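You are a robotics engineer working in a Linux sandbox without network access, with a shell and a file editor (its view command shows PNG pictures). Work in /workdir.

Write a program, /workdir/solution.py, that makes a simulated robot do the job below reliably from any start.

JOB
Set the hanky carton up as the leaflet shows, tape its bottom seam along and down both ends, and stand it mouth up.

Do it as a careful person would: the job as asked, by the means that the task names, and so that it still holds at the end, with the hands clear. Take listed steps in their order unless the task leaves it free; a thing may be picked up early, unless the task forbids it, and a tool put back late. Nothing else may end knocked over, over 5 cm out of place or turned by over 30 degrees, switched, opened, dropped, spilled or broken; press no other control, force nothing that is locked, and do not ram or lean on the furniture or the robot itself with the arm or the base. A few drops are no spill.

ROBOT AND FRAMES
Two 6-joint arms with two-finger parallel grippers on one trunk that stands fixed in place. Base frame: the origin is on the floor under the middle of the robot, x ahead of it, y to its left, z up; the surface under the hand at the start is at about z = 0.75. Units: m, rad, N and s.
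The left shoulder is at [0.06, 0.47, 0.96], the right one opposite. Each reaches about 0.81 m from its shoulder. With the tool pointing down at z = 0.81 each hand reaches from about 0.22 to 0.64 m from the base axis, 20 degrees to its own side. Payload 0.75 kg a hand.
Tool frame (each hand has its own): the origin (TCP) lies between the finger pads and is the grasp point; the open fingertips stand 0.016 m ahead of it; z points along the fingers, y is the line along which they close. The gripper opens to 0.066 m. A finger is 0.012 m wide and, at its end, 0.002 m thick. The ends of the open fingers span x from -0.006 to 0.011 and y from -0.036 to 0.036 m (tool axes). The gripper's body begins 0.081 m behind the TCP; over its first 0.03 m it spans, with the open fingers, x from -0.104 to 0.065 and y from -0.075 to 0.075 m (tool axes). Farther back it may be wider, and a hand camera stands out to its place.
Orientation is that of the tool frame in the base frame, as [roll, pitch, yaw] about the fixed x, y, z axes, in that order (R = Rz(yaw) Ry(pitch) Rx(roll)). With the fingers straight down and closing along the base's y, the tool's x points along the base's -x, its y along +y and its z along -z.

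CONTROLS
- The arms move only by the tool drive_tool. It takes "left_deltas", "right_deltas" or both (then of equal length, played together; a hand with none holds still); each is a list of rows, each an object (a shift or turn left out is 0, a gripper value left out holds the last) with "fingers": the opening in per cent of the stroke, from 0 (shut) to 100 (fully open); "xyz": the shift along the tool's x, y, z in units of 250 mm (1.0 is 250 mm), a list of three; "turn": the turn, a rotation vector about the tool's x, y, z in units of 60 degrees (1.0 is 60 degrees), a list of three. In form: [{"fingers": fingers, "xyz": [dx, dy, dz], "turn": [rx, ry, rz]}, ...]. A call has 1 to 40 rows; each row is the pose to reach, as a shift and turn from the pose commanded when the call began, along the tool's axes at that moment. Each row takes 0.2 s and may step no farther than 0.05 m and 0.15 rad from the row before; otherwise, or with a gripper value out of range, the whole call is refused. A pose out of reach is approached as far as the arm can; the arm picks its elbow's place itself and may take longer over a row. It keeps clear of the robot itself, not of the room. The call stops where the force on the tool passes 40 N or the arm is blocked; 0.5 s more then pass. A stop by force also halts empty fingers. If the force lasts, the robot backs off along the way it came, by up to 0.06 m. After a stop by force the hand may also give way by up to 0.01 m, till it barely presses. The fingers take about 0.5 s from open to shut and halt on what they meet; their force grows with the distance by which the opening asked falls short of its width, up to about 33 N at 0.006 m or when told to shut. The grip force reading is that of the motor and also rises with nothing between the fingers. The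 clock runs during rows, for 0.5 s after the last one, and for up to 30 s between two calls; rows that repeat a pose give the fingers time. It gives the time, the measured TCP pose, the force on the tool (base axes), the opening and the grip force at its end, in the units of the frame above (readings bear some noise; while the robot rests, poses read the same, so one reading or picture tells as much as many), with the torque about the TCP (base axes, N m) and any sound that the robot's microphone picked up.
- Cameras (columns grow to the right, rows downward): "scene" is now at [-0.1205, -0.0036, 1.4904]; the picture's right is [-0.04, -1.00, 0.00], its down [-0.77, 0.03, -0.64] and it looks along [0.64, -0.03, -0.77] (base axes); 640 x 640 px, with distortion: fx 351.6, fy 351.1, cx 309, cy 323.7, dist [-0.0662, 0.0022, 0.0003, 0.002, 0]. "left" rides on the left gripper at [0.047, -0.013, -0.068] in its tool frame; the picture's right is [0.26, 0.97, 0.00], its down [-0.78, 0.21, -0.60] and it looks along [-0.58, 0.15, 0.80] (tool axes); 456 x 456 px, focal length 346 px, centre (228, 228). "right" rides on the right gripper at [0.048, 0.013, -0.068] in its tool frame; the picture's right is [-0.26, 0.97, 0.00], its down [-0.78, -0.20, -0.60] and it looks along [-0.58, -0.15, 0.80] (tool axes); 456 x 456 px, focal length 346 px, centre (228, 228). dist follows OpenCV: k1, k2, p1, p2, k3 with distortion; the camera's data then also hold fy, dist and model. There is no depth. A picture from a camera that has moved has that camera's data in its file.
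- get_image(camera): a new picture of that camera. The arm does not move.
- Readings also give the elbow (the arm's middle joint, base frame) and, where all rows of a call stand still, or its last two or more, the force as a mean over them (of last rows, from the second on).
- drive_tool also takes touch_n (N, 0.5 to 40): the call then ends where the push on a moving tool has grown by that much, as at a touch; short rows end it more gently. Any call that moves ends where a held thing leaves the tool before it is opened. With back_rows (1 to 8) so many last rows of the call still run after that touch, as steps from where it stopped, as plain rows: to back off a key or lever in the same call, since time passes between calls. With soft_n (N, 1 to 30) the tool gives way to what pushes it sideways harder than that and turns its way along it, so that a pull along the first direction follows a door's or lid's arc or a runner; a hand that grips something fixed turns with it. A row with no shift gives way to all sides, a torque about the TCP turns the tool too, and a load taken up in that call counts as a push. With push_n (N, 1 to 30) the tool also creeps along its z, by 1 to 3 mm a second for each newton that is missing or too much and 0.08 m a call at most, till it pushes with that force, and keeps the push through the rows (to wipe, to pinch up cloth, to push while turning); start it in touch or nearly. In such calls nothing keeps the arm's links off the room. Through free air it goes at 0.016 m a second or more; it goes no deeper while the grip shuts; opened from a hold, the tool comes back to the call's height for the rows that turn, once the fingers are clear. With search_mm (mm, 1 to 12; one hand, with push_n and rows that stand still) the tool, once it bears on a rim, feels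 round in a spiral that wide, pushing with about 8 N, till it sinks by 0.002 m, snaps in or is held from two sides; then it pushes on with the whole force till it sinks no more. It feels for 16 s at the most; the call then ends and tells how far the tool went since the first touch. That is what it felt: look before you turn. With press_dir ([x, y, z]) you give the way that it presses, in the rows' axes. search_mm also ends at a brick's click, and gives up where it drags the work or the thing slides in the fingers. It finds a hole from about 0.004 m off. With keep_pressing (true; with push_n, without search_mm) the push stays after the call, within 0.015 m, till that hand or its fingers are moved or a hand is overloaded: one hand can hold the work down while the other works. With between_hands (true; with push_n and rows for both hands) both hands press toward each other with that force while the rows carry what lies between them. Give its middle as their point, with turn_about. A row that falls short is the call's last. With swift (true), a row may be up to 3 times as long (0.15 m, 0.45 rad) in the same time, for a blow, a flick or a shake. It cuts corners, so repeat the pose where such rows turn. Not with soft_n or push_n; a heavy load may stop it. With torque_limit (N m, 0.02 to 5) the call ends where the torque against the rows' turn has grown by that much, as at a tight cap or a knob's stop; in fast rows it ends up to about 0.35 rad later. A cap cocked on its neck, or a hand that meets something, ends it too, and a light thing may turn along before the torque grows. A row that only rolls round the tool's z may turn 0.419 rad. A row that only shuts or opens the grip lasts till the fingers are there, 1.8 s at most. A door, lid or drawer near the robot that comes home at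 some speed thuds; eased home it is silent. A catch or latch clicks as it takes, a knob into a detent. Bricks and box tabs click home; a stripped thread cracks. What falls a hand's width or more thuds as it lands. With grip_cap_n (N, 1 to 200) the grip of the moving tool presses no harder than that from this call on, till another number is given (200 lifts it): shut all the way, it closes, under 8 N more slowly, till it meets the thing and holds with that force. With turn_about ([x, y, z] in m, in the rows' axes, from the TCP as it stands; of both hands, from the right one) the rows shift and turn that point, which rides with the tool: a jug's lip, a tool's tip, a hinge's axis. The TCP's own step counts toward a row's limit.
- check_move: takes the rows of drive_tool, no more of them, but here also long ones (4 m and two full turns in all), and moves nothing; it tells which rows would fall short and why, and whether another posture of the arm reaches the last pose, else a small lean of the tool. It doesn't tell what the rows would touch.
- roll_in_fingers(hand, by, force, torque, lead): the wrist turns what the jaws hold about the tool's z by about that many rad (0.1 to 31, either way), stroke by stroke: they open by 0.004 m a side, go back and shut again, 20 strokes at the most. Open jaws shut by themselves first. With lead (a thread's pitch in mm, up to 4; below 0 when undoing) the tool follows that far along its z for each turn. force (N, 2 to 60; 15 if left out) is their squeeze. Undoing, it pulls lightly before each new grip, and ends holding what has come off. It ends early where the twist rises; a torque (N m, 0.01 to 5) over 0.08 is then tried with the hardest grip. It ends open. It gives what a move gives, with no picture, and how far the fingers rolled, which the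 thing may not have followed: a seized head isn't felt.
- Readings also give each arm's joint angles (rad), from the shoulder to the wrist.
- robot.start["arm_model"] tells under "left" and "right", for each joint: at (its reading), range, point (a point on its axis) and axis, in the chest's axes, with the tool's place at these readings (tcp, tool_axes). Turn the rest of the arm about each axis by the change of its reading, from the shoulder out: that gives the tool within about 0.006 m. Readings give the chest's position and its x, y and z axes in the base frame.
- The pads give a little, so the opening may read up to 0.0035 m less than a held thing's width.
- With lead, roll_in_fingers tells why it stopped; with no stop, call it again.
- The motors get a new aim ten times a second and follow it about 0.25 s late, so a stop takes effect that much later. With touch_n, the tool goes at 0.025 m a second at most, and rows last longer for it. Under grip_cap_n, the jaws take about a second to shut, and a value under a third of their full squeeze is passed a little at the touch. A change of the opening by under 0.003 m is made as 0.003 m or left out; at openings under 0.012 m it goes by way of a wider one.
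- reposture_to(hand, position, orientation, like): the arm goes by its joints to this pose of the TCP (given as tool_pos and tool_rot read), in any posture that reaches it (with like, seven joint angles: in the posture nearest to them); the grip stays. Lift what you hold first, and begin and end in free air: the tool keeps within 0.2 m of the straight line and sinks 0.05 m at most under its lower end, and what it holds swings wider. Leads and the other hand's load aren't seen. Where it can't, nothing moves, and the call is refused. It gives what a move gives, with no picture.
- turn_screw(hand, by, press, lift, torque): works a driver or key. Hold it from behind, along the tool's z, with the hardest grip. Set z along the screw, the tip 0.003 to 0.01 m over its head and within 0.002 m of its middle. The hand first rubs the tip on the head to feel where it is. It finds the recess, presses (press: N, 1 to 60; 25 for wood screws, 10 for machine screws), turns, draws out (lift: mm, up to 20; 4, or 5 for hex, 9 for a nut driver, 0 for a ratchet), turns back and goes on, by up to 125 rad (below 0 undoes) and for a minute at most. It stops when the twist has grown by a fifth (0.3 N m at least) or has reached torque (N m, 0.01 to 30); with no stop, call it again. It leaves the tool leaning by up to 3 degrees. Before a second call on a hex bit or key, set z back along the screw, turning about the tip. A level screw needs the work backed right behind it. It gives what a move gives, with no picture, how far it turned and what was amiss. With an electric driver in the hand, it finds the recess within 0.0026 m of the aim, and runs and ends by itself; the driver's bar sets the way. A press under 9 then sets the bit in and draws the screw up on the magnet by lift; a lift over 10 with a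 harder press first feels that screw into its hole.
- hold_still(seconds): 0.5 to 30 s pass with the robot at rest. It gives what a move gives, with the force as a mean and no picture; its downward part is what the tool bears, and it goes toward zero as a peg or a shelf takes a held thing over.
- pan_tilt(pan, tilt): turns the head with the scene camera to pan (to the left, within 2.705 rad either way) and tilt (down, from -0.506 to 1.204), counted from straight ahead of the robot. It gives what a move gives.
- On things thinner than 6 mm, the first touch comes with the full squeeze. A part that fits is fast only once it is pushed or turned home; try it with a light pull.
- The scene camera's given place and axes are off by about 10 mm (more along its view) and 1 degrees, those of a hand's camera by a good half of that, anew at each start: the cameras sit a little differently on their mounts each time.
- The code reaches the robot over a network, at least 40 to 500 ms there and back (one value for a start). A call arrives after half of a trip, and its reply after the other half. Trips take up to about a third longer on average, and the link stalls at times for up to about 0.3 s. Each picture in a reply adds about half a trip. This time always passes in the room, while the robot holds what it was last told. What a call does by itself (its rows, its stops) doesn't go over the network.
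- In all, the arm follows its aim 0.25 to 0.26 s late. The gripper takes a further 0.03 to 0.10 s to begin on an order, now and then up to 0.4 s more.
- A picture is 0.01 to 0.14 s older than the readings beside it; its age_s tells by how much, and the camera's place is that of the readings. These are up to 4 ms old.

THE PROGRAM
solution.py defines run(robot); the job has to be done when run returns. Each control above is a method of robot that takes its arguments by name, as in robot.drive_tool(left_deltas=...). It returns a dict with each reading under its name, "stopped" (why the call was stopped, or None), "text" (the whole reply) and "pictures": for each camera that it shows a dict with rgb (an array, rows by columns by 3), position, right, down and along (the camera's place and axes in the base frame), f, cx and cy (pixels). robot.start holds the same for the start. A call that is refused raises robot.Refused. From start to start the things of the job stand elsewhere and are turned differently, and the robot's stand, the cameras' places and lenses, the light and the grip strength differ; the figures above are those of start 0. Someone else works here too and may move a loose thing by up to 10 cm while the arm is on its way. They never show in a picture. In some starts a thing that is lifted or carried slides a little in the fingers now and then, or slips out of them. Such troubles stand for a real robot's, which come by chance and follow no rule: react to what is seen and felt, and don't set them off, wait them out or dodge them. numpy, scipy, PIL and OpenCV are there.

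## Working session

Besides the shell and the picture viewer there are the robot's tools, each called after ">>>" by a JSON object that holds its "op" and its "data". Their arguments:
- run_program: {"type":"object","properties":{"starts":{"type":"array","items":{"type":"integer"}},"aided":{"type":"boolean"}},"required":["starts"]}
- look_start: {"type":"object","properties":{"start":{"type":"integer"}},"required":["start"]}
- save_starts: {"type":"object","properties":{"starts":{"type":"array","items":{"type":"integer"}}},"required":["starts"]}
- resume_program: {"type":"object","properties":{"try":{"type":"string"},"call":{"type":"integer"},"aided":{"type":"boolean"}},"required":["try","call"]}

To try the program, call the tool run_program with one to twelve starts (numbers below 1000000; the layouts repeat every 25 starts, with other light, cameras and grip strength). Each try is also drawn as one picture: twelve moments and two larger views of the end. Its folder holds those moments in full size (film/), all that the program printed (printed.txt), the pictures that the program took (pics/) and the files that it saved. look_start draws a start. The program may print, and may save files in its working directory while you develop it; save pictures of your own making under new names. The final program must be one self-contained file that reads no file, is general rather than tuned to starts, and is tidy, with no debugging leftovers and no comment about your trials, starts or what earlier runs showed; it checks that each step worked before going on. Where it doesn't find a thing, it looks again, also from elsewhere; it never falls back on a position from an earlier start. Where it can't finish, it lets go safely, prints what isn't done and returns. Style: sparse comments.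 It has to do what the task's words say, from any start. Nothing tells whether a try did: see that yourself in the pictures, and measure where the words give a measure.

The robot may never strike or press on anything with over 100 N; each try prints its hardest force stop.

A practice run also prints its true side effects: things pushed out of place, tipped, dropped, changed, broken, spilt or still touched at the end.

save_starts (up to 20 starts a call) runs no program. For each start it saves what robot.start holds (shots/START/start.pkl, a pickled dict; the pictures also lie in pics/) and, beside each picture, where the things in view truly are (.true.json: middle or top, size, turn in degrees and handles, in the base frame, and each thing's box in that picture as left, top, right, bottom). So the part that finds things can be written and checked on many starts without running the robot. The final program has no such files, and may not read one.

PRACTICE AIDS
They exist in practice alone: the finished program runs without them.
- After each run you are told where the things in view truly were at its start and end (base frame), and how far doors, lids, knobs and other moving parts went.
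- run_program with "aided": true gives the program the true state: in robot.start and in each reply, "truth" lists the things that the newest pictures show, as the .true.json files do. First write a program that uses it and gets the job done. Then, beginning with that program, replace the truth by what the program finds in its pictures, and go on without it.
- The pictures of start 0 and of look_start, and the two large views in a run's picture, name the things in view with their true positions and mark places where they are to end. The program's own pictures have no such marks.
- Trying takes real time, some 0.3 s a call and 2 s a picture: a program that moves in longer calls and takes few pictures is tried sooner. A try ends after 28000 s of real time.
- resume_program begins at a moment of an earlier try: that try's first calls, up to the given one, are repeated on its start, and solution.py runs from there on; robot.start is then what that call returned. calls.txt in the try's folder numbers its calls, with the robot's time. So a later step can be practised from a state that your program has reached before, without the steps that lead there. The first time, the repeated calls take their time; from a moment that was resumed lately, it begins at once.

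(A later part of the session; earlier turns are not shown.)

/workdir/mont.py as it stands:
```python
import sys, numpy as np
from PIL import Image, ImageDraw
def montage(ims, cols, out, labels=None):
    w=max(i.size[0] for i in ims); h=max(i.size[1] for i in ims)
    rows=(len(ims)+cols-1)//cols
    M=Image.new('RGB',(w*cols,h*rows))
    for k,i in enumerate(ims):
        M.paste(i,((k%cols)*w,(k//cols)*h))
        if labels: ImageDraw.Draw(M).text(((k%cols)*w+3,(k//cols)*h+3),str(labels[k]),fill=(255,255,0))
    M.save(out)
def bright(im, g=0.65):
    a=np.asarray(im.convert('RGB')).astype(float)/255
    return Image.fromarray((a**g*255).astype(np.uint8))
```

```bash
cd /workdir; cat > solution.py <<'E'
import numpy as np, cv2, pickle
from scipy.spatial.transform import Rotation as Rot

def R_of(rpy): return Rot.from_euler('xyz', rpy).as_matrix()
def unit(v):
    v=np.array(v,float); return v/np.linalg.norm(v)
class B:
    def __init__(s, robot):
        s.r=robot; s.last=robot.start
        s.cmd={h:(np.array(robot.start[h+'_tool_pos']),R_of(robot.start[h+'_tool_rot'])) for h in ('left','right')}
    def go(s, h, p, R, **kw):
        p0,R0=s.cmd[h]; p=np.array(p,float)
        rv=Rot.from_matrix(R0.T@R).as_rotvec(); d=R0.T@(p-p0)
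        n=int(max(1,np.ceil(np.linalg.norm(d)/0.04),np.ceil(np.linalg.norm(rv)/0.14)))
        rows=[{'xyz':list(d*k/n/0.25),'turn':list(rv*k/n/np.radians(60))} for k in range(1,n+1)]
        r=s.r.drive_tool(**{h+'_deltas':rows},**kw); s.last=r
        s.cmd[h]=(p,R)
        print(h,'->',p.round(3),Rot.from_matrix(R).as_euler('xyz').round(3)); print(r['text']); print(list(r.keys()), list(r.get('pictures',{}).keys()))
        return r
def cam_pose(h, pos, target, up=(0,0,1)):
    sg=1 if h=='left' else -1
    C=np.array([[0.26*sg,0.97,0],[-0.78,0.21*sg,-0.6],[-0.58,0.15*sg,0.8]]).T
    u,_,vt=np.linalg.svd(C); C=u@vt
    a=unit(np.array(target)-pos); d=unit(np.array(up)-a*(a@np.array(up))); r=np.cross(d,a)
    R=np.array([r,d,a]).T@C.T
    return np.array(pos)-R@np.array([0.0475,-0.013*sg,-0.068]),R
def run(robot):
    b=B(robot)
    D=R_of([np.pi,0,np.pi])
    b.go('left',[0.3,0.35,1.05],D)
    p,R=cam_pose('right',np.array([0.42,-0.08,1.03]),[0.7,-0.08,0.89]); b.go('right',p,R); robot.get_image(camera='right')
    p,R=cam_pose('right',np.array([0.5,-0.18,1.0]),[0.7,-0.18,0.89]); b.go('right',p,R); robot.get_image(camera='right')
    p,R=cam_pose('right',np.array([0.5,-0.08,1.0]),[0.7,-0.08,0.89]); b.go('right',p,R); robot.get_image(camera='right')
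    p,R=cam_pose('right',np.array([0.5,0.03,1.0]),[0.7,0.03,0.89]); b.go('right',p,R); robot.get_image(camera='right')
    p,R=cam_pose('right',np.array([0.33,-0.5,1.05]),[0.46,-0.516,0.78],up=(1,0,0)); b.go('right',p,R); robot.get_image(camera='right')
    p,R=cam_pose('right',np.array([0.46,-0.52,0.98]),[0.52,-0.53,0.78],up=(1,0,0)); b.go('right',p,R); robot.get_image(camera='right')
    p,R=cam_pose('right',np.array([0.46,-0.40,0.92]),[0.52,-0.53,0.78],up=(0,0,1)); b.go('right',p,R); robot.get_image(camera='right')
    r=robot.get_image(camera='scene'); print(r['text'], r.keys())
E
```

```text
(no output)
```

>>> {"op": "run_program", "data": {"starts": [1], "aided": true}}

```text
start 1: the program ran to its end; ended at 16 s after 16 calls; force stops 0; side effects: none; picture: runs/003_start1/film.png
truly, at the start (base frame, m): hanky carton middle [0.394, -0.147, 0.751], turned -69.0 degrees; hanky carton left wall middle [0.382, -0.114, 0.757], turned to 2.0 degrees (shut 90.0, open 0.0); hanky carton left top flap middle [0.463, -0.083, 0.757], turned to 0.0 degrees (shut 90.0, open 0.0); hanky carton left bottom flap middle [0.301, -0.145, 0.757], turned to 0.0 degrees (shut 90.0, open 0.0); hanky carton back bottom flap middle [0.36, -0.31, 0.76], turned to 0.0 degrees (shut 90.0, open 0.0); hanky carton front top flap middle [0.479, -0.114, 0.751], turned to 0.0 degrees (shut 90.0, open 0.0); hanky carton front bottom flap middle [0.31, -0.179, 0.751], turned to 0.0 degrees (shut 90.0, open 0.0); hanky carton back wall middle [0.445, -0.277, 0.76], turned to 178.0 degrees (shut 90.0, open 0.0); marker pen middle [0.555, 0.225, 0.759], turned 7.0 degrees; hanky carton back top flap middle [0.529, -0.245, 0.76], turned to 0.0 degrees (shut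 90.0, open 0.0); blue tape gun middle [0.459, -0.516, 0.779], turned -22.0 degrees; carton leaflet middle [0.727, -0.078, 0.883], turned -93.0 degrees; new tape roll middle [0.555, 0.315, 0.774], turned -90.0 degrees
truly, at the end (base frame, m): hanky carton middle [0.394, -0.147, 0.751], turned -69.0 degrees; blue tape gun middle [0.459, -0.516, 0.779], turned -22.0 degrees; flat cup carton second long base flap middle [0.764, -0.556, 0.783], turned to 0.0 degrees (shut 90.0, open 0.0); flat sock carton second long base flap middle [0.765, -0.561, 0.777], turned to -0.0 degrees (shut 90.0, open 0.0); flat cup carton first short base flap middle [0.764, -0.521, 0.786], turned to 0.1 degrees (shut 90.0, open 0.0); flat tea carton second long base flap middle [0.768, -0.545, 0.77], turned to -0.0 degrees (shut 90.0, open 0.0); hanky carton back bottom flap middle [0.36, -0.31, 0.76], turned to 0.0 degrees (shut 90.0, open 0.0); flat tea carton first short base flap middle [0.768, -0.523, 0.774], turned to 0.1 degrees (shut 90.0, open 0.0); flat biscuit carton second long base flap middle [0.778, -0.549, 0.789], turned to 0.0 degrees (shut 90.0, open 0.0); hanky carton back wall middle [0.445, -0.277, 0.76], turned to 178.0 degrees (shut 90.0, open 0.0); flat biscuit carton first short base flap middle [0.78, -0.52, 0.792], turned to 0.1 degrees (shut 90.0, open 0.0); flat candle carton second long base flap middle [0.775, -0.553, 0.758], turned to -0.0 degrees (shut 90.0, open 0.0); used tissue carton second long base flap middle [0.789, -0.53, 0.808], turned to -0.0 degrees (shut 90.0, open 0.0); used tissue carton first short base flap middle [0.792, -0.507, 0.818], turned to -8.8 degrees (shut 90.0, open 0.0); flat sock carton first long base flap middle [0.761,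 -0.701, 0.78], turned to 0.0 degrees (shut 90.0, open 0.0); flat soap carton second long base flap middle [0.788, -0.541, 0.752], turned to 0.0 degrees (shut 90.0, open 0.0)
truly, parts that move: hanky carton left wall turns from 90 (shut) to 0 (open) degrees: 2 at the start, 2 to 2 on the way, 2 at the end; hanky carton left top flap turns from 90 (shut) to 0 (open) degrees: 0 at the start, 0 to 0 on the way, 0 at the end; hanky carton left bottom flap turns from 90 (shut) to 0 (open) degrees: 0 at the start, 0 to 0 on the way, 0 at the end; hanky carton back bottom flap turns from 90 (shut) to 0 (open) degrees: 0 at the start, 0 to 0 on the way, 0 at the end; hanky carton front top flap turns from 90 (shut) to 0 (open) degrees: 0 at the start, 0 to 0 on the way, 0 at the end; hanky carton front bottom flap turns from 90 (shut) to 0 (open) degrees: 0 at the start, 0 to 0 on the way, 0 at the end; hanky carton back wall turns from 90 (shut) to 0 (open) degrees: 178 at the start, 178 to 178 on the way, 178 at the end; hanky carton back top flap turns from 90 (shut) to 0 (open) degrees: 0 at the start, 0 to 0 on the way, 0 at the end
5, -0.1]
left_wrist_torque: [0.0, -0.07, 0.03]
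left_width: 0.066
left_gripper_force: 0.0
left_joint angles: [0.459, -0.3, 0.0, 1.92, 0.01, 1.517, 0.461]
left_elbow: [0.031, 0.4839, 1.2641]
right_tool_pos: [0.4807, -0.6354, 0.8964]
right_tool_rot: [3.084, -0.347, -2.876]
right_force: [-4.6, 1.3, -1.1]
right_wrist_torque: [0.05, -0.09, -0.01]
right_width: 0.066
right_gripper_force: 0.0
right_joint angles: [-0.312, 0.635, 0.0, 1.215, -0.138, 1.618, -0.553]
right_elbow: [0.275, -0.5399, 1.1659]
right joints allow a turn about the tool's z of: [3.491, -2.443]
chest position: [0.0, 0.0, 0.9602]
chest axes: [[1.0, 0.0, 0.0], [0.0, 1.0, 0.0], [0.0, 0.0, 1.0]]
head pan, tilt: [-0.258, 1.072]
['stopped', 'text', 'time_s', 'left_tool_pos', 'left_tool_rot', 'left_force', 'left_wrist_torque', 'left_width', 'left_gripper_force', 'left_joint angles', 'left_elbow', 'right_tool_pos', 'right_tool_rot', 'right_force', 'right_wrist_torque', 'right_width', 'right_gripper_force', 'right_joint angles', 'right_elbow', "right joints allow a turn about the tool's z of", 'chest position', 'chest axes', 'head pan, tilt', 'truth', 'pictures'] []
right -> [ 0.484 -0.454  0.86 ] [-3.099  0.15   2.267]
time_s: 16.2
left_tool_pos: [0.2999, 0.3495, 1.0496]
left_tool_rot: [-3.131, 0.0, -3.138]
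left_force: [1.6, -1.3, 0.3]
left_wrist_torque: [0.0, -0.06, 0.0]
left_width: 0.066
left_gripper_force: 0.0
left_joint angles: [0.457, -0.302, 0.0, 1.922, 0.01, 1.517, 0.461]
left_elbow: [0.031, 0.4839, 1.2641]
right_tool_pos: [0.4826, -0.5656, 0.8503]
right_tool_rot: [-3.095, 0.119, 2.271]
right_force: [4.5, -0.8, -1.0]
right_wrist_torque: [0.01, 0.04, -0.02]
right_width: 0.066
right_gripper_force: 0.1
right_joint angles: [-0.171, 0.396, 0.0, 1.759, -0.141, 0.932, 0.784]
right_elbow: [0.228, -0.4989, 1.2138]
right joints allow a turn about the tool's z of: [2.269, -3.84]
chest position: [0.0, 0.0, 0.9602]
chest axes: [[1.0, 0.0, 0.0], [0.0, 1.0, 0.0], [0.0, 0.0, 1.0]]
head pan, tilt: [-0.258, 1.072]
['stopped', 'text', 'time_s', 'left_tool_pos', 'left_tool_rot', 'left_force', 'left_wrist_torque', 'left_width', 'left_gripper_force', 'left_joint angles', 'left_elbow', 'right_tool_pos', 'right_tool_rot', 'right_force', 'right_wrist_torque', 'right_width', 'right_gripper_force', 'right_joint angles', 'right_elbow', "right joints allow a turn about the tool's z of", 'chest position', 'chest axes', 'head pan, tilt', 'truth', 'pictures'] []
taken dict_keys(['stopped', 'text', 'taken', 'truth', 'pictures'])
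```

```bash
cd /workdir; ls -R runs/003_start1 | head -60; cat runs/003_start1/calls.txt; grep -E "^(left|right) ->|right_tool|stopped|^time" runs/003_start1/printed.txt
```

```text
runs/003_start1:
calls.txt
film
film.png
pics
printed.txt
solution.py

runs/003_start1/film:
00_0s.png
01_0s.png
02_6s.png
03_6s.png
04_6s.png
05_12s.png
06_12s.png
07_16s.png
08_16s.png
09_16s.png
10_16s.png
11_16s.png

runs/003_start1/pics:
000_left.json
000_left.png
000_right.json
000_right.png
000_scene.json
000_scene.png
003_right.json
003_right.png
006_right.json
006_right.png
008_right.json
008_right.png
010_right.json
010_right.png
013_right.json
013_right.png
015_right.json
015_right.png
017_right.json
017_right.png
018_scene.json
018_scene.png
1 2.4 s drive_tool
2 4.8 s drive_tool
3 4.8 s get_image
4 6.2 s drive_tool
5 6.3 s get_image
6 7.5 s drive_tool
7 7.6 s get_image
8 8.4 s drive_tool
9 8.4 s get_image
10 12.3 s drive_tool
11 12.4 s get_image
12 13.8 s drive_tool
13 13.8 s get_image
14 16.2 s drive_tool
15 16.3 s get_image
16 16.3 s get_image
left -> [0.3  0.35 1.05] [3.142 0.    3.142]
time_s: 2.4
right_tool_pos: [0.2946, -0.3301, 1.0113]
right_tool_rot: [-3.134, -0.01, -3.14]
['stopped', 'text', 'time_s', 'left_tool_pos', 'left_tool_rot', 'left_force', 'left_wrist_torque', 'left_width', 'left_gripper_force', 'left_joint angles', 'left_elbow', 'right_tool_pos', 'right_tool_rot', 'right_force', 'right_wrist_torque', 'right_width', 'right_gripper_force', 'right_joint angles', 'right_elbow', "left joints allow a turn about the tool's z of", 'chest position', 'chest axes', 'head pan, tilt', 'truth', 'pictures'] []
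right -> [ 0.495 -0.08   0.991] [-3.01   0.449 -2.851]
time_s: 4.8
right_tool_pos: [0.4925, -0.081, 0.9888]
right_tool_rot: [-3.005, 0.44, -2.854]
['stopped', 'text', 'time_s', 'left_tool_pos', 'left_tool_rot', 'left_force', 'left_wrist_torque', 'left_width', 'left_gripper_force', 'left_joint angles', 'left_elbow', 'right_tool_pos', 'right_tool_rot', 'right_force', 'right_wrist_torque', 'right_width', 'right_gripper_force', 'right_joint angles', 'right_elbow', "right joints allow a turn about the tool's z of", 'chest position', 'chest axes', 'head pan, tilt', 'truth', 'pictures'] []
right -> [ 0.573 -0.18   0.959] [-3.023  0.411 -2.857]
time_s: 6.2
right_tool_pos: [0.5748, -0.1825, 0.9602]
right_tool_rot: [-3.019, 0.412, -2.86]
['stopped', 'text', 'time_s', 'left_tool_pos', 'left_tool_rot', 'left_force', 'left_wrist_torque', 'left_width', 'left_gripper_force', 'left_joint angles', 'left_elbow', 'right_tool_pos', 'right_tool_rot', 'right_force', 'right_wrist_torque', 'right_width', 'right_gripper_force', 'right_joint angles', 'right_elbow', "right joints allow a turn about the tool's z of", 'chest position', 'chest axes', 'head pan, tilt', 'truth', 'pictures'] []
right -> [ 0.573 -0.08   0.959] [-3.023  0.411 -2.857]
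time_s: 7.5
right_tool_pos: [0.5717, -0.0858, 0.952]
right_tool_rot: [-3.014, 0.393, -2.848]
['stopped', 'text', 'time_s', 'left_tool_pos', 'left_tool_rot', 'left_force', 'left_wrist_torque', 'left_width', 'left_gripper_force', 'left_joint angles', 'left_elbow', 'right_tool_pos', 'right_tool_rot', 'right_force', 'right_wrist_torque', 'right_width', 'right_gripper_force', 'right_joint angles', 'right_elbow', 'right hand out of reach, approached as far as the arm can', "right joints allow a turn about the tool's z of", 'chest position', 'chest axes', 'head pan, tilt', 'truth', 'pictures'] []
right -> [0.573 0.03  0.959] [-3.023  0.411 -2.857]
time_s: 8.4
right_tool_pos: [0.5739, -0.0841, 0.9521]
right_tool_rot: [-3.019, 0.405, -2.85]
['stopped', 'text', 'time_s', 'left_tool_pos', 'left_tool_rot', 'left_force', 'left_wrist_torque', 'left_width', 'left_gripper_force', 'left_joint angles', 'left_elbow', 'right_tool_pos', 'right_tool_rot', 'right_force', 'right_wrist_torque', 'right_width', 'right_gripper_force', 'right_joint angles', 'right_elbow', 'right hand out of reach, approached as far as the arm can', "right joints allow a turn about the tool's z of", 'chest position', 'chest axes', 'head pan, tilt', 'truth', 'pictures'] []
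right -> [ 0.365 -0.505  0.974] [-3.131 -0.202 -2.887]
time_s: 12.3
right_tool_pos: [0.3632, -0.6168, 0.9708]
right_tool_rot: [3.138, -0.199, -2.887]
['stopped', 'text', 'time_s', 'left_tool_pos', 'left_tool_rot', 'left_force', 'left_wrist_torque', 'left_width', 'left_gripper_force', 'left_joint angles', 'left_elbow', 'right_tool_pos', 'right_tool_rot', 'right_force', 'right_wrist_torque', 'right_width', 'right_gripper_force', 'right_joint angles', 'right_elbow', "right joints allow a turn about the tool's z of", 'chest position', 'chest axes', 'head pan, tilt', 'truth', 'pictures'] []
right -> [ 0.483 -0.525  0.899] [ 3.101 -0.351 -2.882]
time_s: 13.8
right_tool_pos: [0.4807, -0.6354, 0.8964]
right_tool_rot: [3.084, -0.347, -2.876]
['stopped', 'text', 'time_s', 'left_tool_pos', 'left_tool_rot', 'left_force', 'left_wrist_torque', 'left_width', 'left_gripper_force', 'left_joint angles', 'left_elbow', 'right_tool_pos', 'right_tool_rot', 'right_force', 'right_wrist_torque', 'right_width', 'right_gripper_force', 'right_joint angles', 'right_elbow', "right joints allow a turn about the tool's z of", 'chest position', 'chest axes', 'head pan, tilt', 'truth', 'pictures'] []
right -> [ 0.484 -0.454  0.86 ] [-3.099  0.15   2.267]
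time_s: 16.2
right_tool_pos: [0.4826, -0.5656, 0.8503]
right_tool_rot: [-3.095, 0.119, 2.271]
['stopped', 'text', 'time_s', 'left_tool_pos', 'left_tool_rot', 'left_force', 'left_wrist_torque', 'left_width', 'left_gripper_force', 'left_joint angles', 'left_elbow', 'right_tool_pos', 'right_tool_rot', 'right_force', 'right_wrist_torque', 'right_width', 'right_gripper_force', 'right_joint angles', 'right_elbow', "right joints allow a turn about the tool's z of", 'chest position', 'chest axes', 'head pan, tilt', 'truth', 'pictures'] []
taken dict_keys(['stopped', 'text', 'taken', 'truth', 'pictures'])
```

View /workdir/runs/003_start1/film.png

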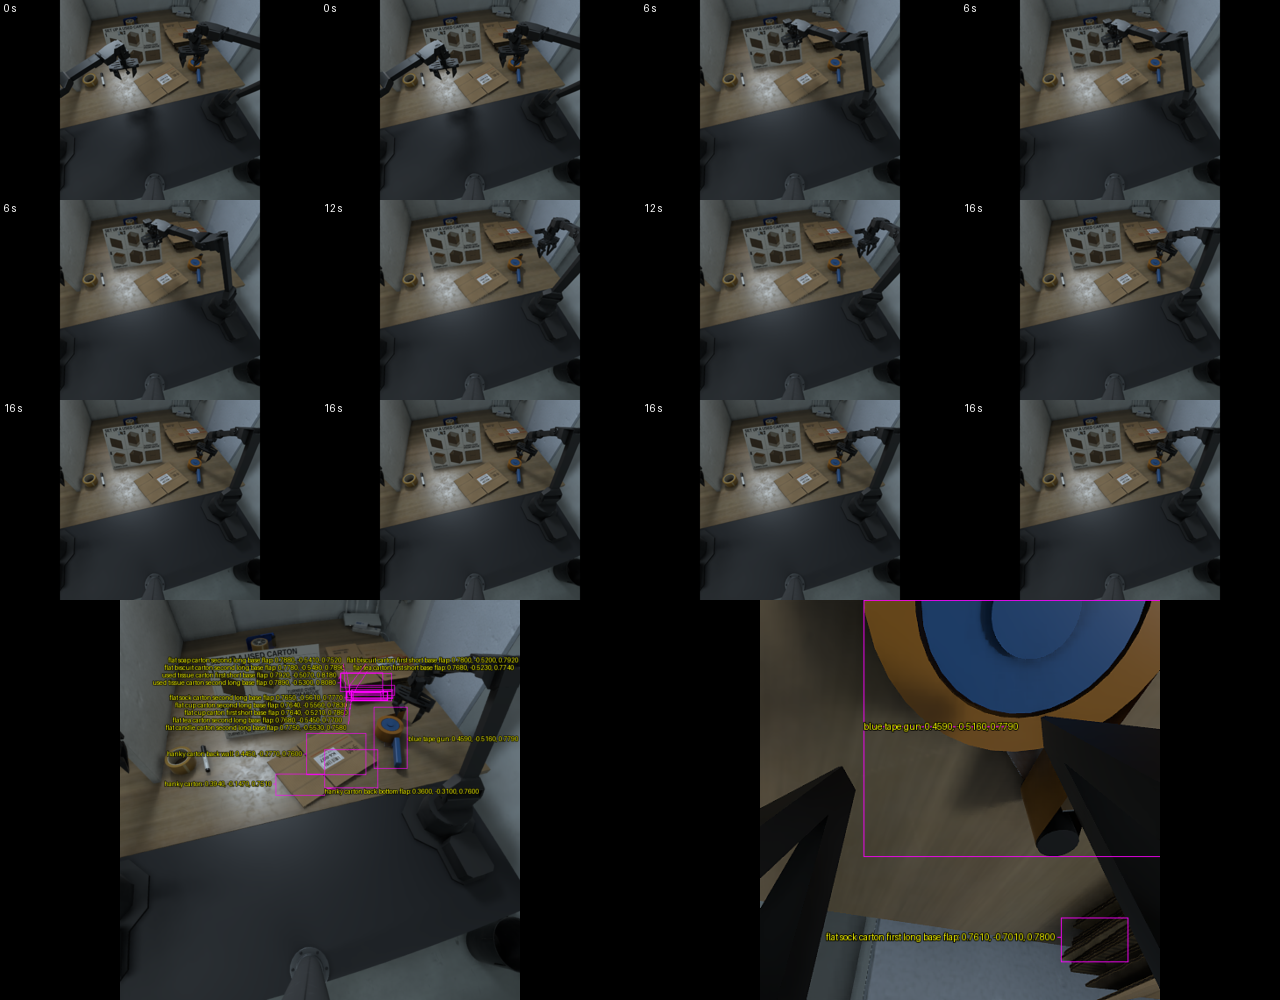

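```bash
cd /workdir; python3 -c "
from mont import *
ims=[bright(Image.open(f'runs/003_start1/pics/{n}_right.png')).rotate(180).resize((760,760),Image.LANCZOS) for n in ['003','006','008','013']]
montage(ims,2,'v/a.png')
"
```

```text
(no output)
```

View /workdir/v/a.png

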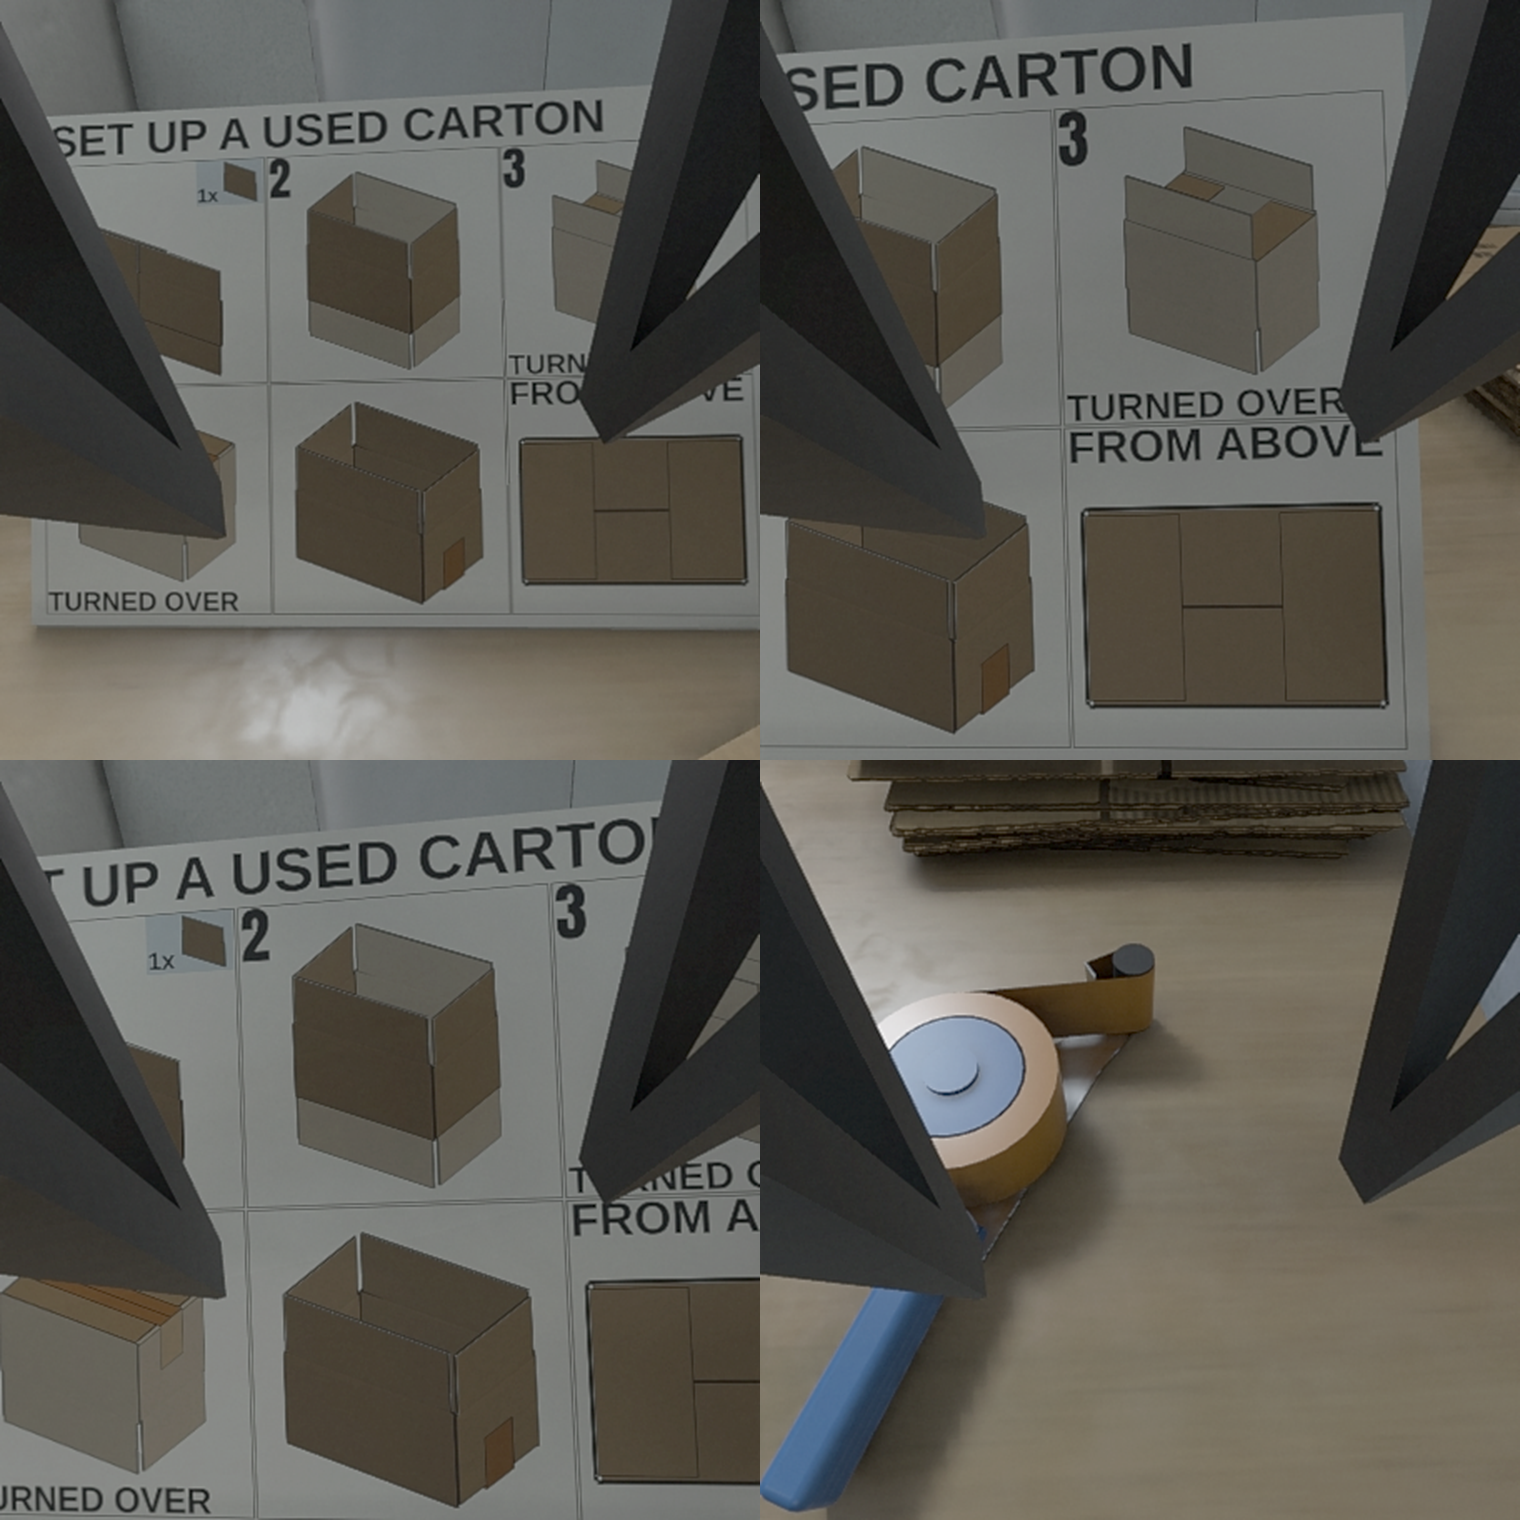

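```bash
cd /workdir; python3 -m pip list 2>/dev/null | head -50; python3 --version; sed -n 1,200p runs/003_start1/printed.txt | grep -A22 "0.573 -0.08" | head -30; cat runs/003_start1/pics/013_right.json
```

```text
Python 3.13.15
right -> [ 0.573 -0.08   0.959] [-3.023  0.411 -2.857]
time_s: 7.5
left_tool_pos: [0.3006, 0.3493, 1.0501]
left_tool_rot: [-3.131, 0.001, -3.138]
left_force: [2.4, -1.4, 0.6]
left_wrist_torque: [0.0, -0.08, -0.02]
left_width: 0.066
left_gripper_force: 0.0
left_joint angles: [0.459, -0.3, 0.0, 1.918, 0.009, 1.517, 0.461]
left_elbow: [0.0319, 0.484, 1.2639]
right_tool_pos: [0.5717, -0.0858, 0.952]
right_tool_rot: [-3.014, 0.393, -2.848]
right_force: [-1.8, -1.9, -0.1]
right_wrist_torque: [0.03, 0.04, -0.01]
right_width: 0.066
right_gripper_force: 0.1
right_joint angles: [0.73, 1.042, 0.0, 0.274, -0.279, 1.52, 0.433]
right_elbow: [0.275, -0.2769, 1.0598]
right hand out of reach, approached as far as the arm can: row 3 (row 3: the arm is stretched; short by 0.006 m and 0.0 rad)
right joints allow a turn about the tool's z of: [2.618, -3.491]
chest position: [0.0, 0.0, 0.9602]
chest axes: [[1.0, 0.0, 0.0], [0.0, 1.0, 0.0], [0.0, 0.0, 1.0]]
head pan, tilt: [-0.258, 1.072]
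{"position": [0.3295, -0.6133, 1.0473], "right": [0.0002, 0.9989, -0.0477], "down": [0.9021, 0.0204, 0.4311], "along": [0.4316, -0.0432, -0.9011], "f": 345.7, "cx": 228.0, "cy": 228.0, "age_s": 0.119}
```

```bash
cd /workdir; python3 -c "
import pkgutil
print(sorted(m.name for m in pkgutil.iter_modules() if 'site-packages' in str(m.module_finder)))"; which gcc g++ cc; python3 - <<'E'
import pickle,numpy as np
for i in [0,1,2,7]:
    s=pickle.load(open(f'shots/{i}/start.pkl','rb'))
    for h in ['left','right']:
        m=s['arm_model'][h]
        P=np.array(m['point']); 
        print(i,h,np.linalg.norm(np.diff(np.vstack([P,m['tcp']]),axis=0),axis=1).round(4),m['range'])
E
```

```text
['OpenGL', 'PIL', 'absl', 'etils', 'fsspec', 'glfw', 'importlib_resources', 'mujoco', 'numpy', 'scipy', 'typing_extensions', 'zipp']
0 left [0.048  0.     0.3059 0.1999 0.1    0.1048 0.0949] [[-3.05433, 3.05433], [-1.81514, 1.22173], [0.0, 0.0], [0.03491, 3.10669], [-3.05433, 3.05433], [-1.8326, 2.19911], [-3.05433, 3.05433]]
0 right [0.0481 0.     0.3058 0.2    0.0999 0.1047 0.095 ] [[-3.05433, 3.05433], [-1.81514, 1.22173], [0.0, 0.0], [0.03491, 3.10669], [-3.05433, 3.05433], [-1.8326, 2.19911], [-3.05433, 3.05433]]
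1 left [0.0481 0.     0.3059 0.2    0.1    0.1048 0.0949] [[-3.05433, 3.05433], [-1.81514, 1.22173], [0.0, 0.0], [0.03491, 3.10669], [-3.05433, 3.05433], [-1.8326, 2.19911], [-3.05433, 3.05433]]
1 right [0.048  0.     0.3058 0.2    0.0999 0.1048 0.095 ] [[-3.05433, 3.05433], [-1.81514, 1.22173], [0.0, 0.0], [0.03491, 3.10669], [-3.05433, 3.05433], [-1.8326, 2.19911], [-3.05433, 3.05433]]
2 left [0.048  0.     0.3058 0.2    0.1    0.1047 0.095 ] [[-3.05433, 3.05433], [-1.81514, 1.22173], [0.0, 0.0], [0.03491, 3.10669], [-3.05433, 3.05433], [-1.8326, 2.19911], [-3.05433, 3.05433]]
2 right [0.048  0.     0.3059 0.2    0.1    0.1047 0.095 ] [[-3.05433, 3.05433], [-1.81514, 1.22173], [0.0, 0.0], [0.03491, 3.10669], [-3.05433, 3.05433], [-1.8326, 2.19911], [-3.05433, 3.05433]]
7 left [0.048  0.     0.3059 0.2    0.0999 0.1047 0.095 ] [[-3.05433, 3.05433], [-1.81514, 1.22173], [0.0, 0.0], [0.03491, 3.10669], [-3.05433, 3.05433], [-1.8326, 2.19911], [-3.05433, 3.05433]]
7 right [0.0481 0.     0.3058 0.2001 0.1    0.1047 0.095 ] [[-3.05433, 3.05433], [-1.81514, 1.22173], [0.0, 0.0], [0.03491, 3.10669], [-3.05433, 3.05433], [-1.8326, 2.19911], [-3.05433, 3.05433]]which: no gcc in (/usr/local/sbin:/usr/local/bin:/usr/sbin:/usr/bin:/sbin:/bin)
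which: no g++ in (/usr/local/sbin:/usr/local/bin:/usr/sbin:/usr/bin:/sbin:/bin)
which: no cc in (/usr/local/sbin:/usr/local/bin:/usr/sbin:/usr/bin:/sbin:/bin)
```

```bash
cd /workdir; mkdir -p src; cat > src/base.py <<'E'
import numpy as np, cv2, pickle
from scipy.spatial.transform import Rotation as Rot
np.set_printoptions(precision=4, suppress=True, linewidth=160)
Z = np.array([0., 0., 1.])
HANDS = ('left', 'right')

def unit(v):
    v = np.array(v, float); return v / np.linalg.norm(v)
def rot(v): return Rot.from_rotvec(np.array(v, float)).as_matrix()
def rvec(R): return Rot.from_matrix(R).as_rotvec()
def rz(a): return rot([0, 0, a])
def frame(z, y=None, x=None):
    z = unit(z)
    if y is not None:
        y = unit(y - z * (z @ np.array(y, float))); x = np.cross(y, z)
    else:
        x = unit(x - z * (z @ np.array(x, float))); y = np.cross(z, x)
    return np.array([x, y, z]).T
DOWN = frame([0, 0, -1], y=[0, 1, 0])

class Bot:
    def __init__(s, robot):
        s.r = robot; s.last = robot.start; s.n = 0; s.T = {}
        s.note(robot.start)
        s.cmd = {h: s.pose(h) for h in HANDS}
    def note(s, r):
        for t in r.get('truth', None) or []:
            s.T[t['name']] = t
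    def pose(s, h):
        return np.array(s.last[h + '_tool_pos']), Rot.from_euler('xyz', s.last[h + '_tool_rot']).as_matrix()
    def force(s, h): return np.array(s.last[h + '_force'])
    def width(s, h): return s.last[h + '_width']
    def drive(s, paths, **kw):
        args = {}
        for h, path in paths.items():
            p0, R0 = s.cmd[h]; rows = []
            for p, R, f in path:
                row = {'xyz': [float(v) for v in R0.T @ (p - p0) / 0.25], 'turn': [float(v) for v in rvec(R0.T @ R) / np.radians(60)]}
                if f is not None: row['fingers'] = float(np.clip(f / 0.066 * 100, 0, 100))
                rows.append(row)
            args[h + '_deltas'] = rows
        r = s.r.drive_tool(**args, **kw); s.last = r; s.note(r); s.n += 1
        extra = [l for l in r['text'].split('\n') if not l.startswith(('time_s', 'left_', 'right_', 'chest', 'head')) and 'joints allow' not in l]
        for h, path in paths.items():
            bad = r['stopped'] or any('out of reach' in l and l.startswith(h) for l in extra)
            s.cmd[h] = s.pose(h) if bad else (path[-1][0].copy(), path[-1][1].copy())
            p, R = s.pose(h)
            print(f"[{r['time_s']:.1f}] {h[0]} p={p} e={(p-path[-1][0])*1000}mm er={np.degrees(rvec(R@path[-1][1].T)).round(1)} F={s.force(h)} w={s.width(h)} g={r[h+'_gripper_force']} q={np.round(r[h+'_joint angles'],2)}")
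        if r['stopped'] or extra: print('   !!', r['stopped'], extra)
        return r
    def seg(s, a, b, step=0.04, turn=0.12, n=None):
        rv = rvec(b[1] @ a[1].T); d = b[0] - a[0]
        n = n or int(max(1, np.ceil(np.linalg.norm(d) / step), np.ceil(np.linalg.norm(rv) / turn)))
        return [(a[0] + d * k / n, rot(rv * k / n) @ a[1]) for k in range(1, n + 1)]
    def path(s, h, way, f=None, step=0.04, turn=0.12):
        a = s.cmd[h]; out = []
        for p, R in way:
            b = (a[0] if p is None else np.array(p, float), a[1] if R is None else R)
            out += [(q, Q, f) for q, Q in s.seg(a, b, step, turn)]; a = b
        return out
    def play(s, paths, **kw):
        n = max(len(p) for p in paths.values())
        paths = {h: p + [p[-1]] * (n - len(p)) for h, p in paths.items()}
        for i in range(0, n, 40):
            r = s.drive({h: p[i:i + 40] for h, p in paths.items()}, **kw)
            if r['stopped']: break
        return r
    def go(s, h, p=None, R=None, f=None, step=0.04, turn=0.12, **kw):
        return s.play({h: s.path(h, [(p, R)], f, step, turn)}, **kw)
    def by(s, h, d, **kw): return s.go(h, s.cmd[h][0] + np.array(d, float), **kw)
    def grip(s, h, f, n=1, **kw): return s.drive({h: [(*s.cmd[h], f)] * n}, **kw)
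    def pic(s, cam):
        r = s.r.get_image(camera=cam); s.note(r); s.n += 1
        return r['pictures'][cam]
    def tell(s, key='hanky'):
        for n, t in s.T.items():
            if key in n: print('    T', n, {k: v for k, v in t.items() if k in ('centre', 'yaw', 'tilt', 'now', 'axis', 'pivot', 'handles', 'size')})

def cam_axes(h):
    sg = 1 if h == 'left' else -1
    u, _, vt = np.linalg.svd(np.array([[0.26 * sg, 0.97, 0], [-0.78, 0.21 * sg, -0.6], [-0.58, 0.15 * sg, 0.8]]).T)
    return np.array([0.0475, -0.013 * sg, -0.068]), u @ vt
def cam_pose(h, pos, target, up=(0, 0, 1)):
    o, C = cam_axes(h); pos = np.array(pos, float)
    R = frame(np.array(target) - pos, y=np.array(up, float)) @ C.T
    return pos - R @ o, R
E
cat > mk.sh <<'E'
#!/bin/bash
cd /workdir; cat "$@" > solution.py; python3 -m py_compile solution.py
E
chmod +x mk.sh
cat > src/e1.py <<'E'
def run(robot):
    b=Bot(robot)
    g=b.T['blue tape gun']; c=np.array(g['centre']); G=rz(np.radians(g['yaw']))
    print(g)
    def look(pos,tgt,up):
        p,R=cam_pose('right',c+G@np.array(pos),c+G@np.array(tgt),G@np.array(up)); b.go('right',p,R); b.pic('right'); print(b.T['blue tape gun'])
    look([0,0,0.30],[0.0,0,0],[1,0,0])
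    look([0.10,0,0.16],[0.11,0,0],[1,0,0])
    look([-0.09,0,0.18],[-0.08,0,0],[1,0,0])
    look([0.0,-0.12,0.15],[0.0,0,0],[0,1,0])
    look([0.12,-0.12,0.13],[0.12,0,0],[0,1,0])
    b.by('right',[0,0,0.08])
    look([0,0,0.30],[0.0,0,0],[1,0,0])
    look([0.12,0.16,0.15],[0.12,0,0],[0,-1,0])
    look([-0.05,0.16,0.15],[-0.05,0,0],[0,-1,0])
E
./mk.sh src/base.py src/e1.py
```

```text
(no output)
```

>>> {"op": "run_program", "data": {"starts": [1], "aided": true}}

```text
start 1: the program ran to its end; ended at 20 s after 17 calls; force stops 0; side effects: none; picture: runs/004_start1/film.png
truly, at the start (base frame, m): hanky carton middle [0.394, -0.147, 0.751], turned -69.0 degrees; hanky carton left wall middle [0.382, -0.114, 0.757], turned to 2.0 degrees (shut 90.0, open 0.0); hanky carton left top flap middle [0.463, -0.083, 0.757], turned to 0.0 degrees (shut 90.0, open 0.0); hanky carton left bottom flap middle [0.301, -0.145, 0.757], turned to 0.0 degrees (shut 90.0, open 0.0); hanky carton back bottom flap middle [0.36, -0.31, 0.76], turned to 0.0 degrees (shut 90.0, open 0.0); hanky carton front top flap middle [0.479, -0.114, 0.751], turned to 0.0 degrees (shut 90.0, open 0.0); hanky carton front bottom flap middle [0.31, -0.179, 0.751], turned to 0.0 degrees (shut 90.0, open 0.0); hanky carton back wall middle [0.445, -0.277, 0.76], turned to 178.0 degrees (shut 90.0, open 0.0); marker pen middle [0.555, 0.225, 0.759], turned 7.0 degrees; hanky carton back top flap middle [0.529, -0.245, 0.76], turned to 0.0 degrees (shut 90.0, open 0.0); blue tape gun middle [0.459, -0.516, 0.779], turned -22.0 degrees; carton leaflet middle [0.727, -0.078, 0.883], turned -93.0 degrees; new tape roll middle [0.555, 0.315, 0.774], turned -90.0 degrees
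truly, at the end (base frame, m): hanky carton middle [0.394, -0.147, 0.751], turned -69.0 degrees; blue tape gun middle [0.459, -0.516, 0.779], turned -22.0 degrees; hanky carton back wall middle [0.445, -0.277, 0.76], turned to 178.0 degrees (shut 90.0, open 0.0); hanky carton back bottom flap middle [0.36, -0.31, 0.76], turned to 0.0 degrees (shut 90.0, open 0.0); hanky carton back top flap middle [0.529, -0.245, 0.76], turned to 0.0 degrees (shut 90.0, open 0.0); hanky carton left wall middle [0.382, -0.114, 0.757], turned to 2.0 degrees (shut 90.0, open 0.0); hanky carton left top flap middle [0.463, -0.083, 0.757], turned to 0.0 degrees (shut 90.0, open 0.0); hanky carton left bottom flap middle [0.301, -0.145, 0.757], turned to 0.0 degrees (shut 90.0, open 0.0); hanky carton front top flap middle [0.479, -0.114, 0.751], turned to 0.0 degrees (shut 90.0, open 0.0); hanky carton front bottom flap middle [0.31, -0.179, 0.751], turned to 0.0 degrees (shut 90.0, open 0.0); flat cup carton first short base flap middle [0.764, -0.521, 0.786], turned to 0.1 degrees (shut 90.0, open 0.0); marker pen middle [0.555, 0.225, 0.759], turned 7.0 degrees; flat tea carton first short base flap middle [0.768, -0.523, 0.774], turned to 0.1 degrees (shut 90.0, open 0.0); flat biscuit carton first short base flap middle [0.78, -0.52, 0.792], turned to 0.1 degrees (shut 90.0, open 0.0); flat cup carton second long base flap middle [0.764, -0.556, 0.783], turned to 0.0 degrees (shut 90.0, open 0.0); used tissue carton first short base flap middle [0.792, -0.507, 0.818], turned to -8.8 degrees (shut 90.0, open 0.0)
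truly, parts that move: hanky carton left wall turns from 90 (shut) to 0 (open) degrees: 2 at the start, 2 to 2 on the way, 2 at the end; hanky carton left top flap turns from 90 (shut) to 0 (open) degrees: 0 at the start, 0 to 0 on the way, 0 at the end; hanky carton left bottom flap turns from 90 (shut) to 0 (open) degrees: 0 at the start, 0 to 0 on the way, 0 at the end; hanky carton back bottom flap turns from 90 (shut) to 0 (open) degrees: 0 at the start, 0 to 0 on the way, 0 at the end; hanky carton front top flap turns from 90 (shut) to 0 (open) degrees: 0 at the start, 0 to 0 on the way, 0 at the end; hanky carton front bottom flap turns from 90 (shut) to 0 (open) degrees: 0 at the start, 0 to 0 on the way, 0 at the end; hanky carton back wall turns from 90 (shut) to 0 (open) degrees: 178 at the start, 178 to 178 on the way, 178 at the end; hanky carton back top flap turns from 90 (shut) to 0 (open) degrees: 0 at the start, 0 to 0 on the way, 0 at the end
nt 5 at its end (1 is at the shoulder); short by 0.019 m and 0.0 rad)']
{'name': 'blue tape gun', 'centre': [0.459, -0.516, 0.779], 'size': [0.307, 0.125, 0.058], 'yaw': -22.0, 'tilt': 0, 'foot_top_z': [0.75, 0.808], 'handles': [[0.366, -0.496, 0.779]]}
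[5.4] r p=[ 0.3788 -0.4861  0.8713] e=[ 0.1978 -2.0645 -3.8138]mm er=[-0.2  0.5 -0.1] F=[ 3.2  0.6 -1.2] w=0.066 g=0.0 q=[-0.13  0.43  0.    1.74  0.13  1.55 -0.05]
{'name': 'blue tape gun', 'centre': [0.459, -0.516, 0.779], 'size': [0.307, 0.125, 0.058], 'yaw': -22.0, 'tilt': 0, 'foot_top_z': [0.75, 0.808], 'handles': [[0.366, -0.496, 0.779]]}
[8.9] r p=[ 0.4336 -0.5794  0.8586] e=[-0.1943  0.2691 -4.1112]mm er=[0.1 0.5 0.1] F=[ 3.6 -0.9 -0.4] w=0.066 g=0.1 q=[-0.3   0.29  0.    1.89  0.04  0.96 -1.77]
{'name': 'blue tape gun', 'centre': [0.459, -0.516, 0.779], 'size': [0.307, 0.125, 0.058], 'yaw': -22.0, 'tilt': 0, 'foot_top_z': [0.75, 0.808], 'handles': [[0.366, -0.496, 0.779]]}
[10.3] r p=[ 0.5456 -0.6199  0.8486] e=[-1.1619  0.5007  2.0847]mm er=[-0.2 -0.3  0.2] F=[-3.6  0.9  0.5] w=0.066 g=0.0 q=[-0.34  0.65  0.    1.32  0.11  1.16 -1.83]
{'name': 'blue tape gun', 'centre': [0.459, -0.516, 0.779], 'size': [0.307, 0.125, 0.058], 'yaw': -22.0, 'tilt': 0, 'foot_top_z': [0.75, 0.808], 'handles': [[0.366, -0.496, 0.779]]}
[11.3] r p=[ 0.5441 -0.6179  0.914 ] e=[ -2.6619   2.5007 -12.5153]mm er=[0.5 0.9 0.3] F=[ 0.6 -1.  -1.8] w=0.066 g=0.0 q=[-0.34  0.58  0.    1.2   0.11  1.37 -1.81]
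[14.9] r p=[ 0.4592 -0.5177  0.9938] e=[ 1.4706 -1.695  -1.2498]mm er=[-0.3 -0.9 -0.1] F=[ 2.9 -0.8  0.9] w=0.066 g=0.1 q=[-0.18  0.59  0.    1.05  0.14  2.12 -0.02]
{'name': 'blue tape gun', 'centre': [0.459, -0.516, 0.779], 'size': [0.307, 0.125, 0.058], 'yaw': -22.0, 'tilt': 0, 'foot_top_z': [0.75, 0.808], 'handles': [[0.366, -0.496, 0.779]]}
[18.5] r p=[ 0.6046 -0.4697  0.873 ] e=[-2.5122 -1.2373  2.2751]mm er=[ 0.  -0.2  0.1] F=[-5.  -0.2  0.4] w=0.066 g=0.1 q=[ 0.06  0.83  0.    0.9  -0.16  1.49  1.77]
{'name': 'blue tape gun', 'centre': [0.459, -0.516, 0.779], 'size': [0.307, 0.125, 0.058], 'yaw': -22.0, 'tilt': 0, 'foot_top_z': [0.75, 0.808], 'handles': [[0.366, -0.496, 0.779]]}
[20.2] r p=[ 0.4502 -0.4062  0.8669] e=[ 0.7091 -1.4205 -3.8249]mm er=[-0.4  0.1  0. ] F=[3.  0.3 0. ] w=0.066 g=0.0 q=[ 0.24  0.36  0.    1.77 -0.16  1.13  2.01]
{'name': 'blue tape gun', 'centre': [0.459, -0.516, 0.779], 'size': [0.307, 0.125, 0.058], 'yaw': -22.0, 'tilt': 0, 'foot_top_z': [0.75, 0.808], 'handles': [[0.366, -0.496, 0.779]]}
```

```bash
cd /workdir; ls runs/004_start1/pics; python3 -c "
from mont import *
import glob
fs=sorted(glob.glob('runs/004_start1/pics/*_right.png'))[1:]
ims=[bright(Image.open(f)).rotate(180) for f in fs]
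montage(ims,4,'v/a.png',[f[-13:-10] for f in fs])
"
```

```text
000_left.json
000_left.png
000_right.json
000_right.png
000_scene.json
000_scene.png
002_right.json
002_right.png
004_right.json
004_right.png
007_right.json
007_right.png
009_right.json
009_right.png
011_right.json
011_right.png
015_right.json
015_right.png
018_right.json
018_right.png
020_right.json
020_right.png
```

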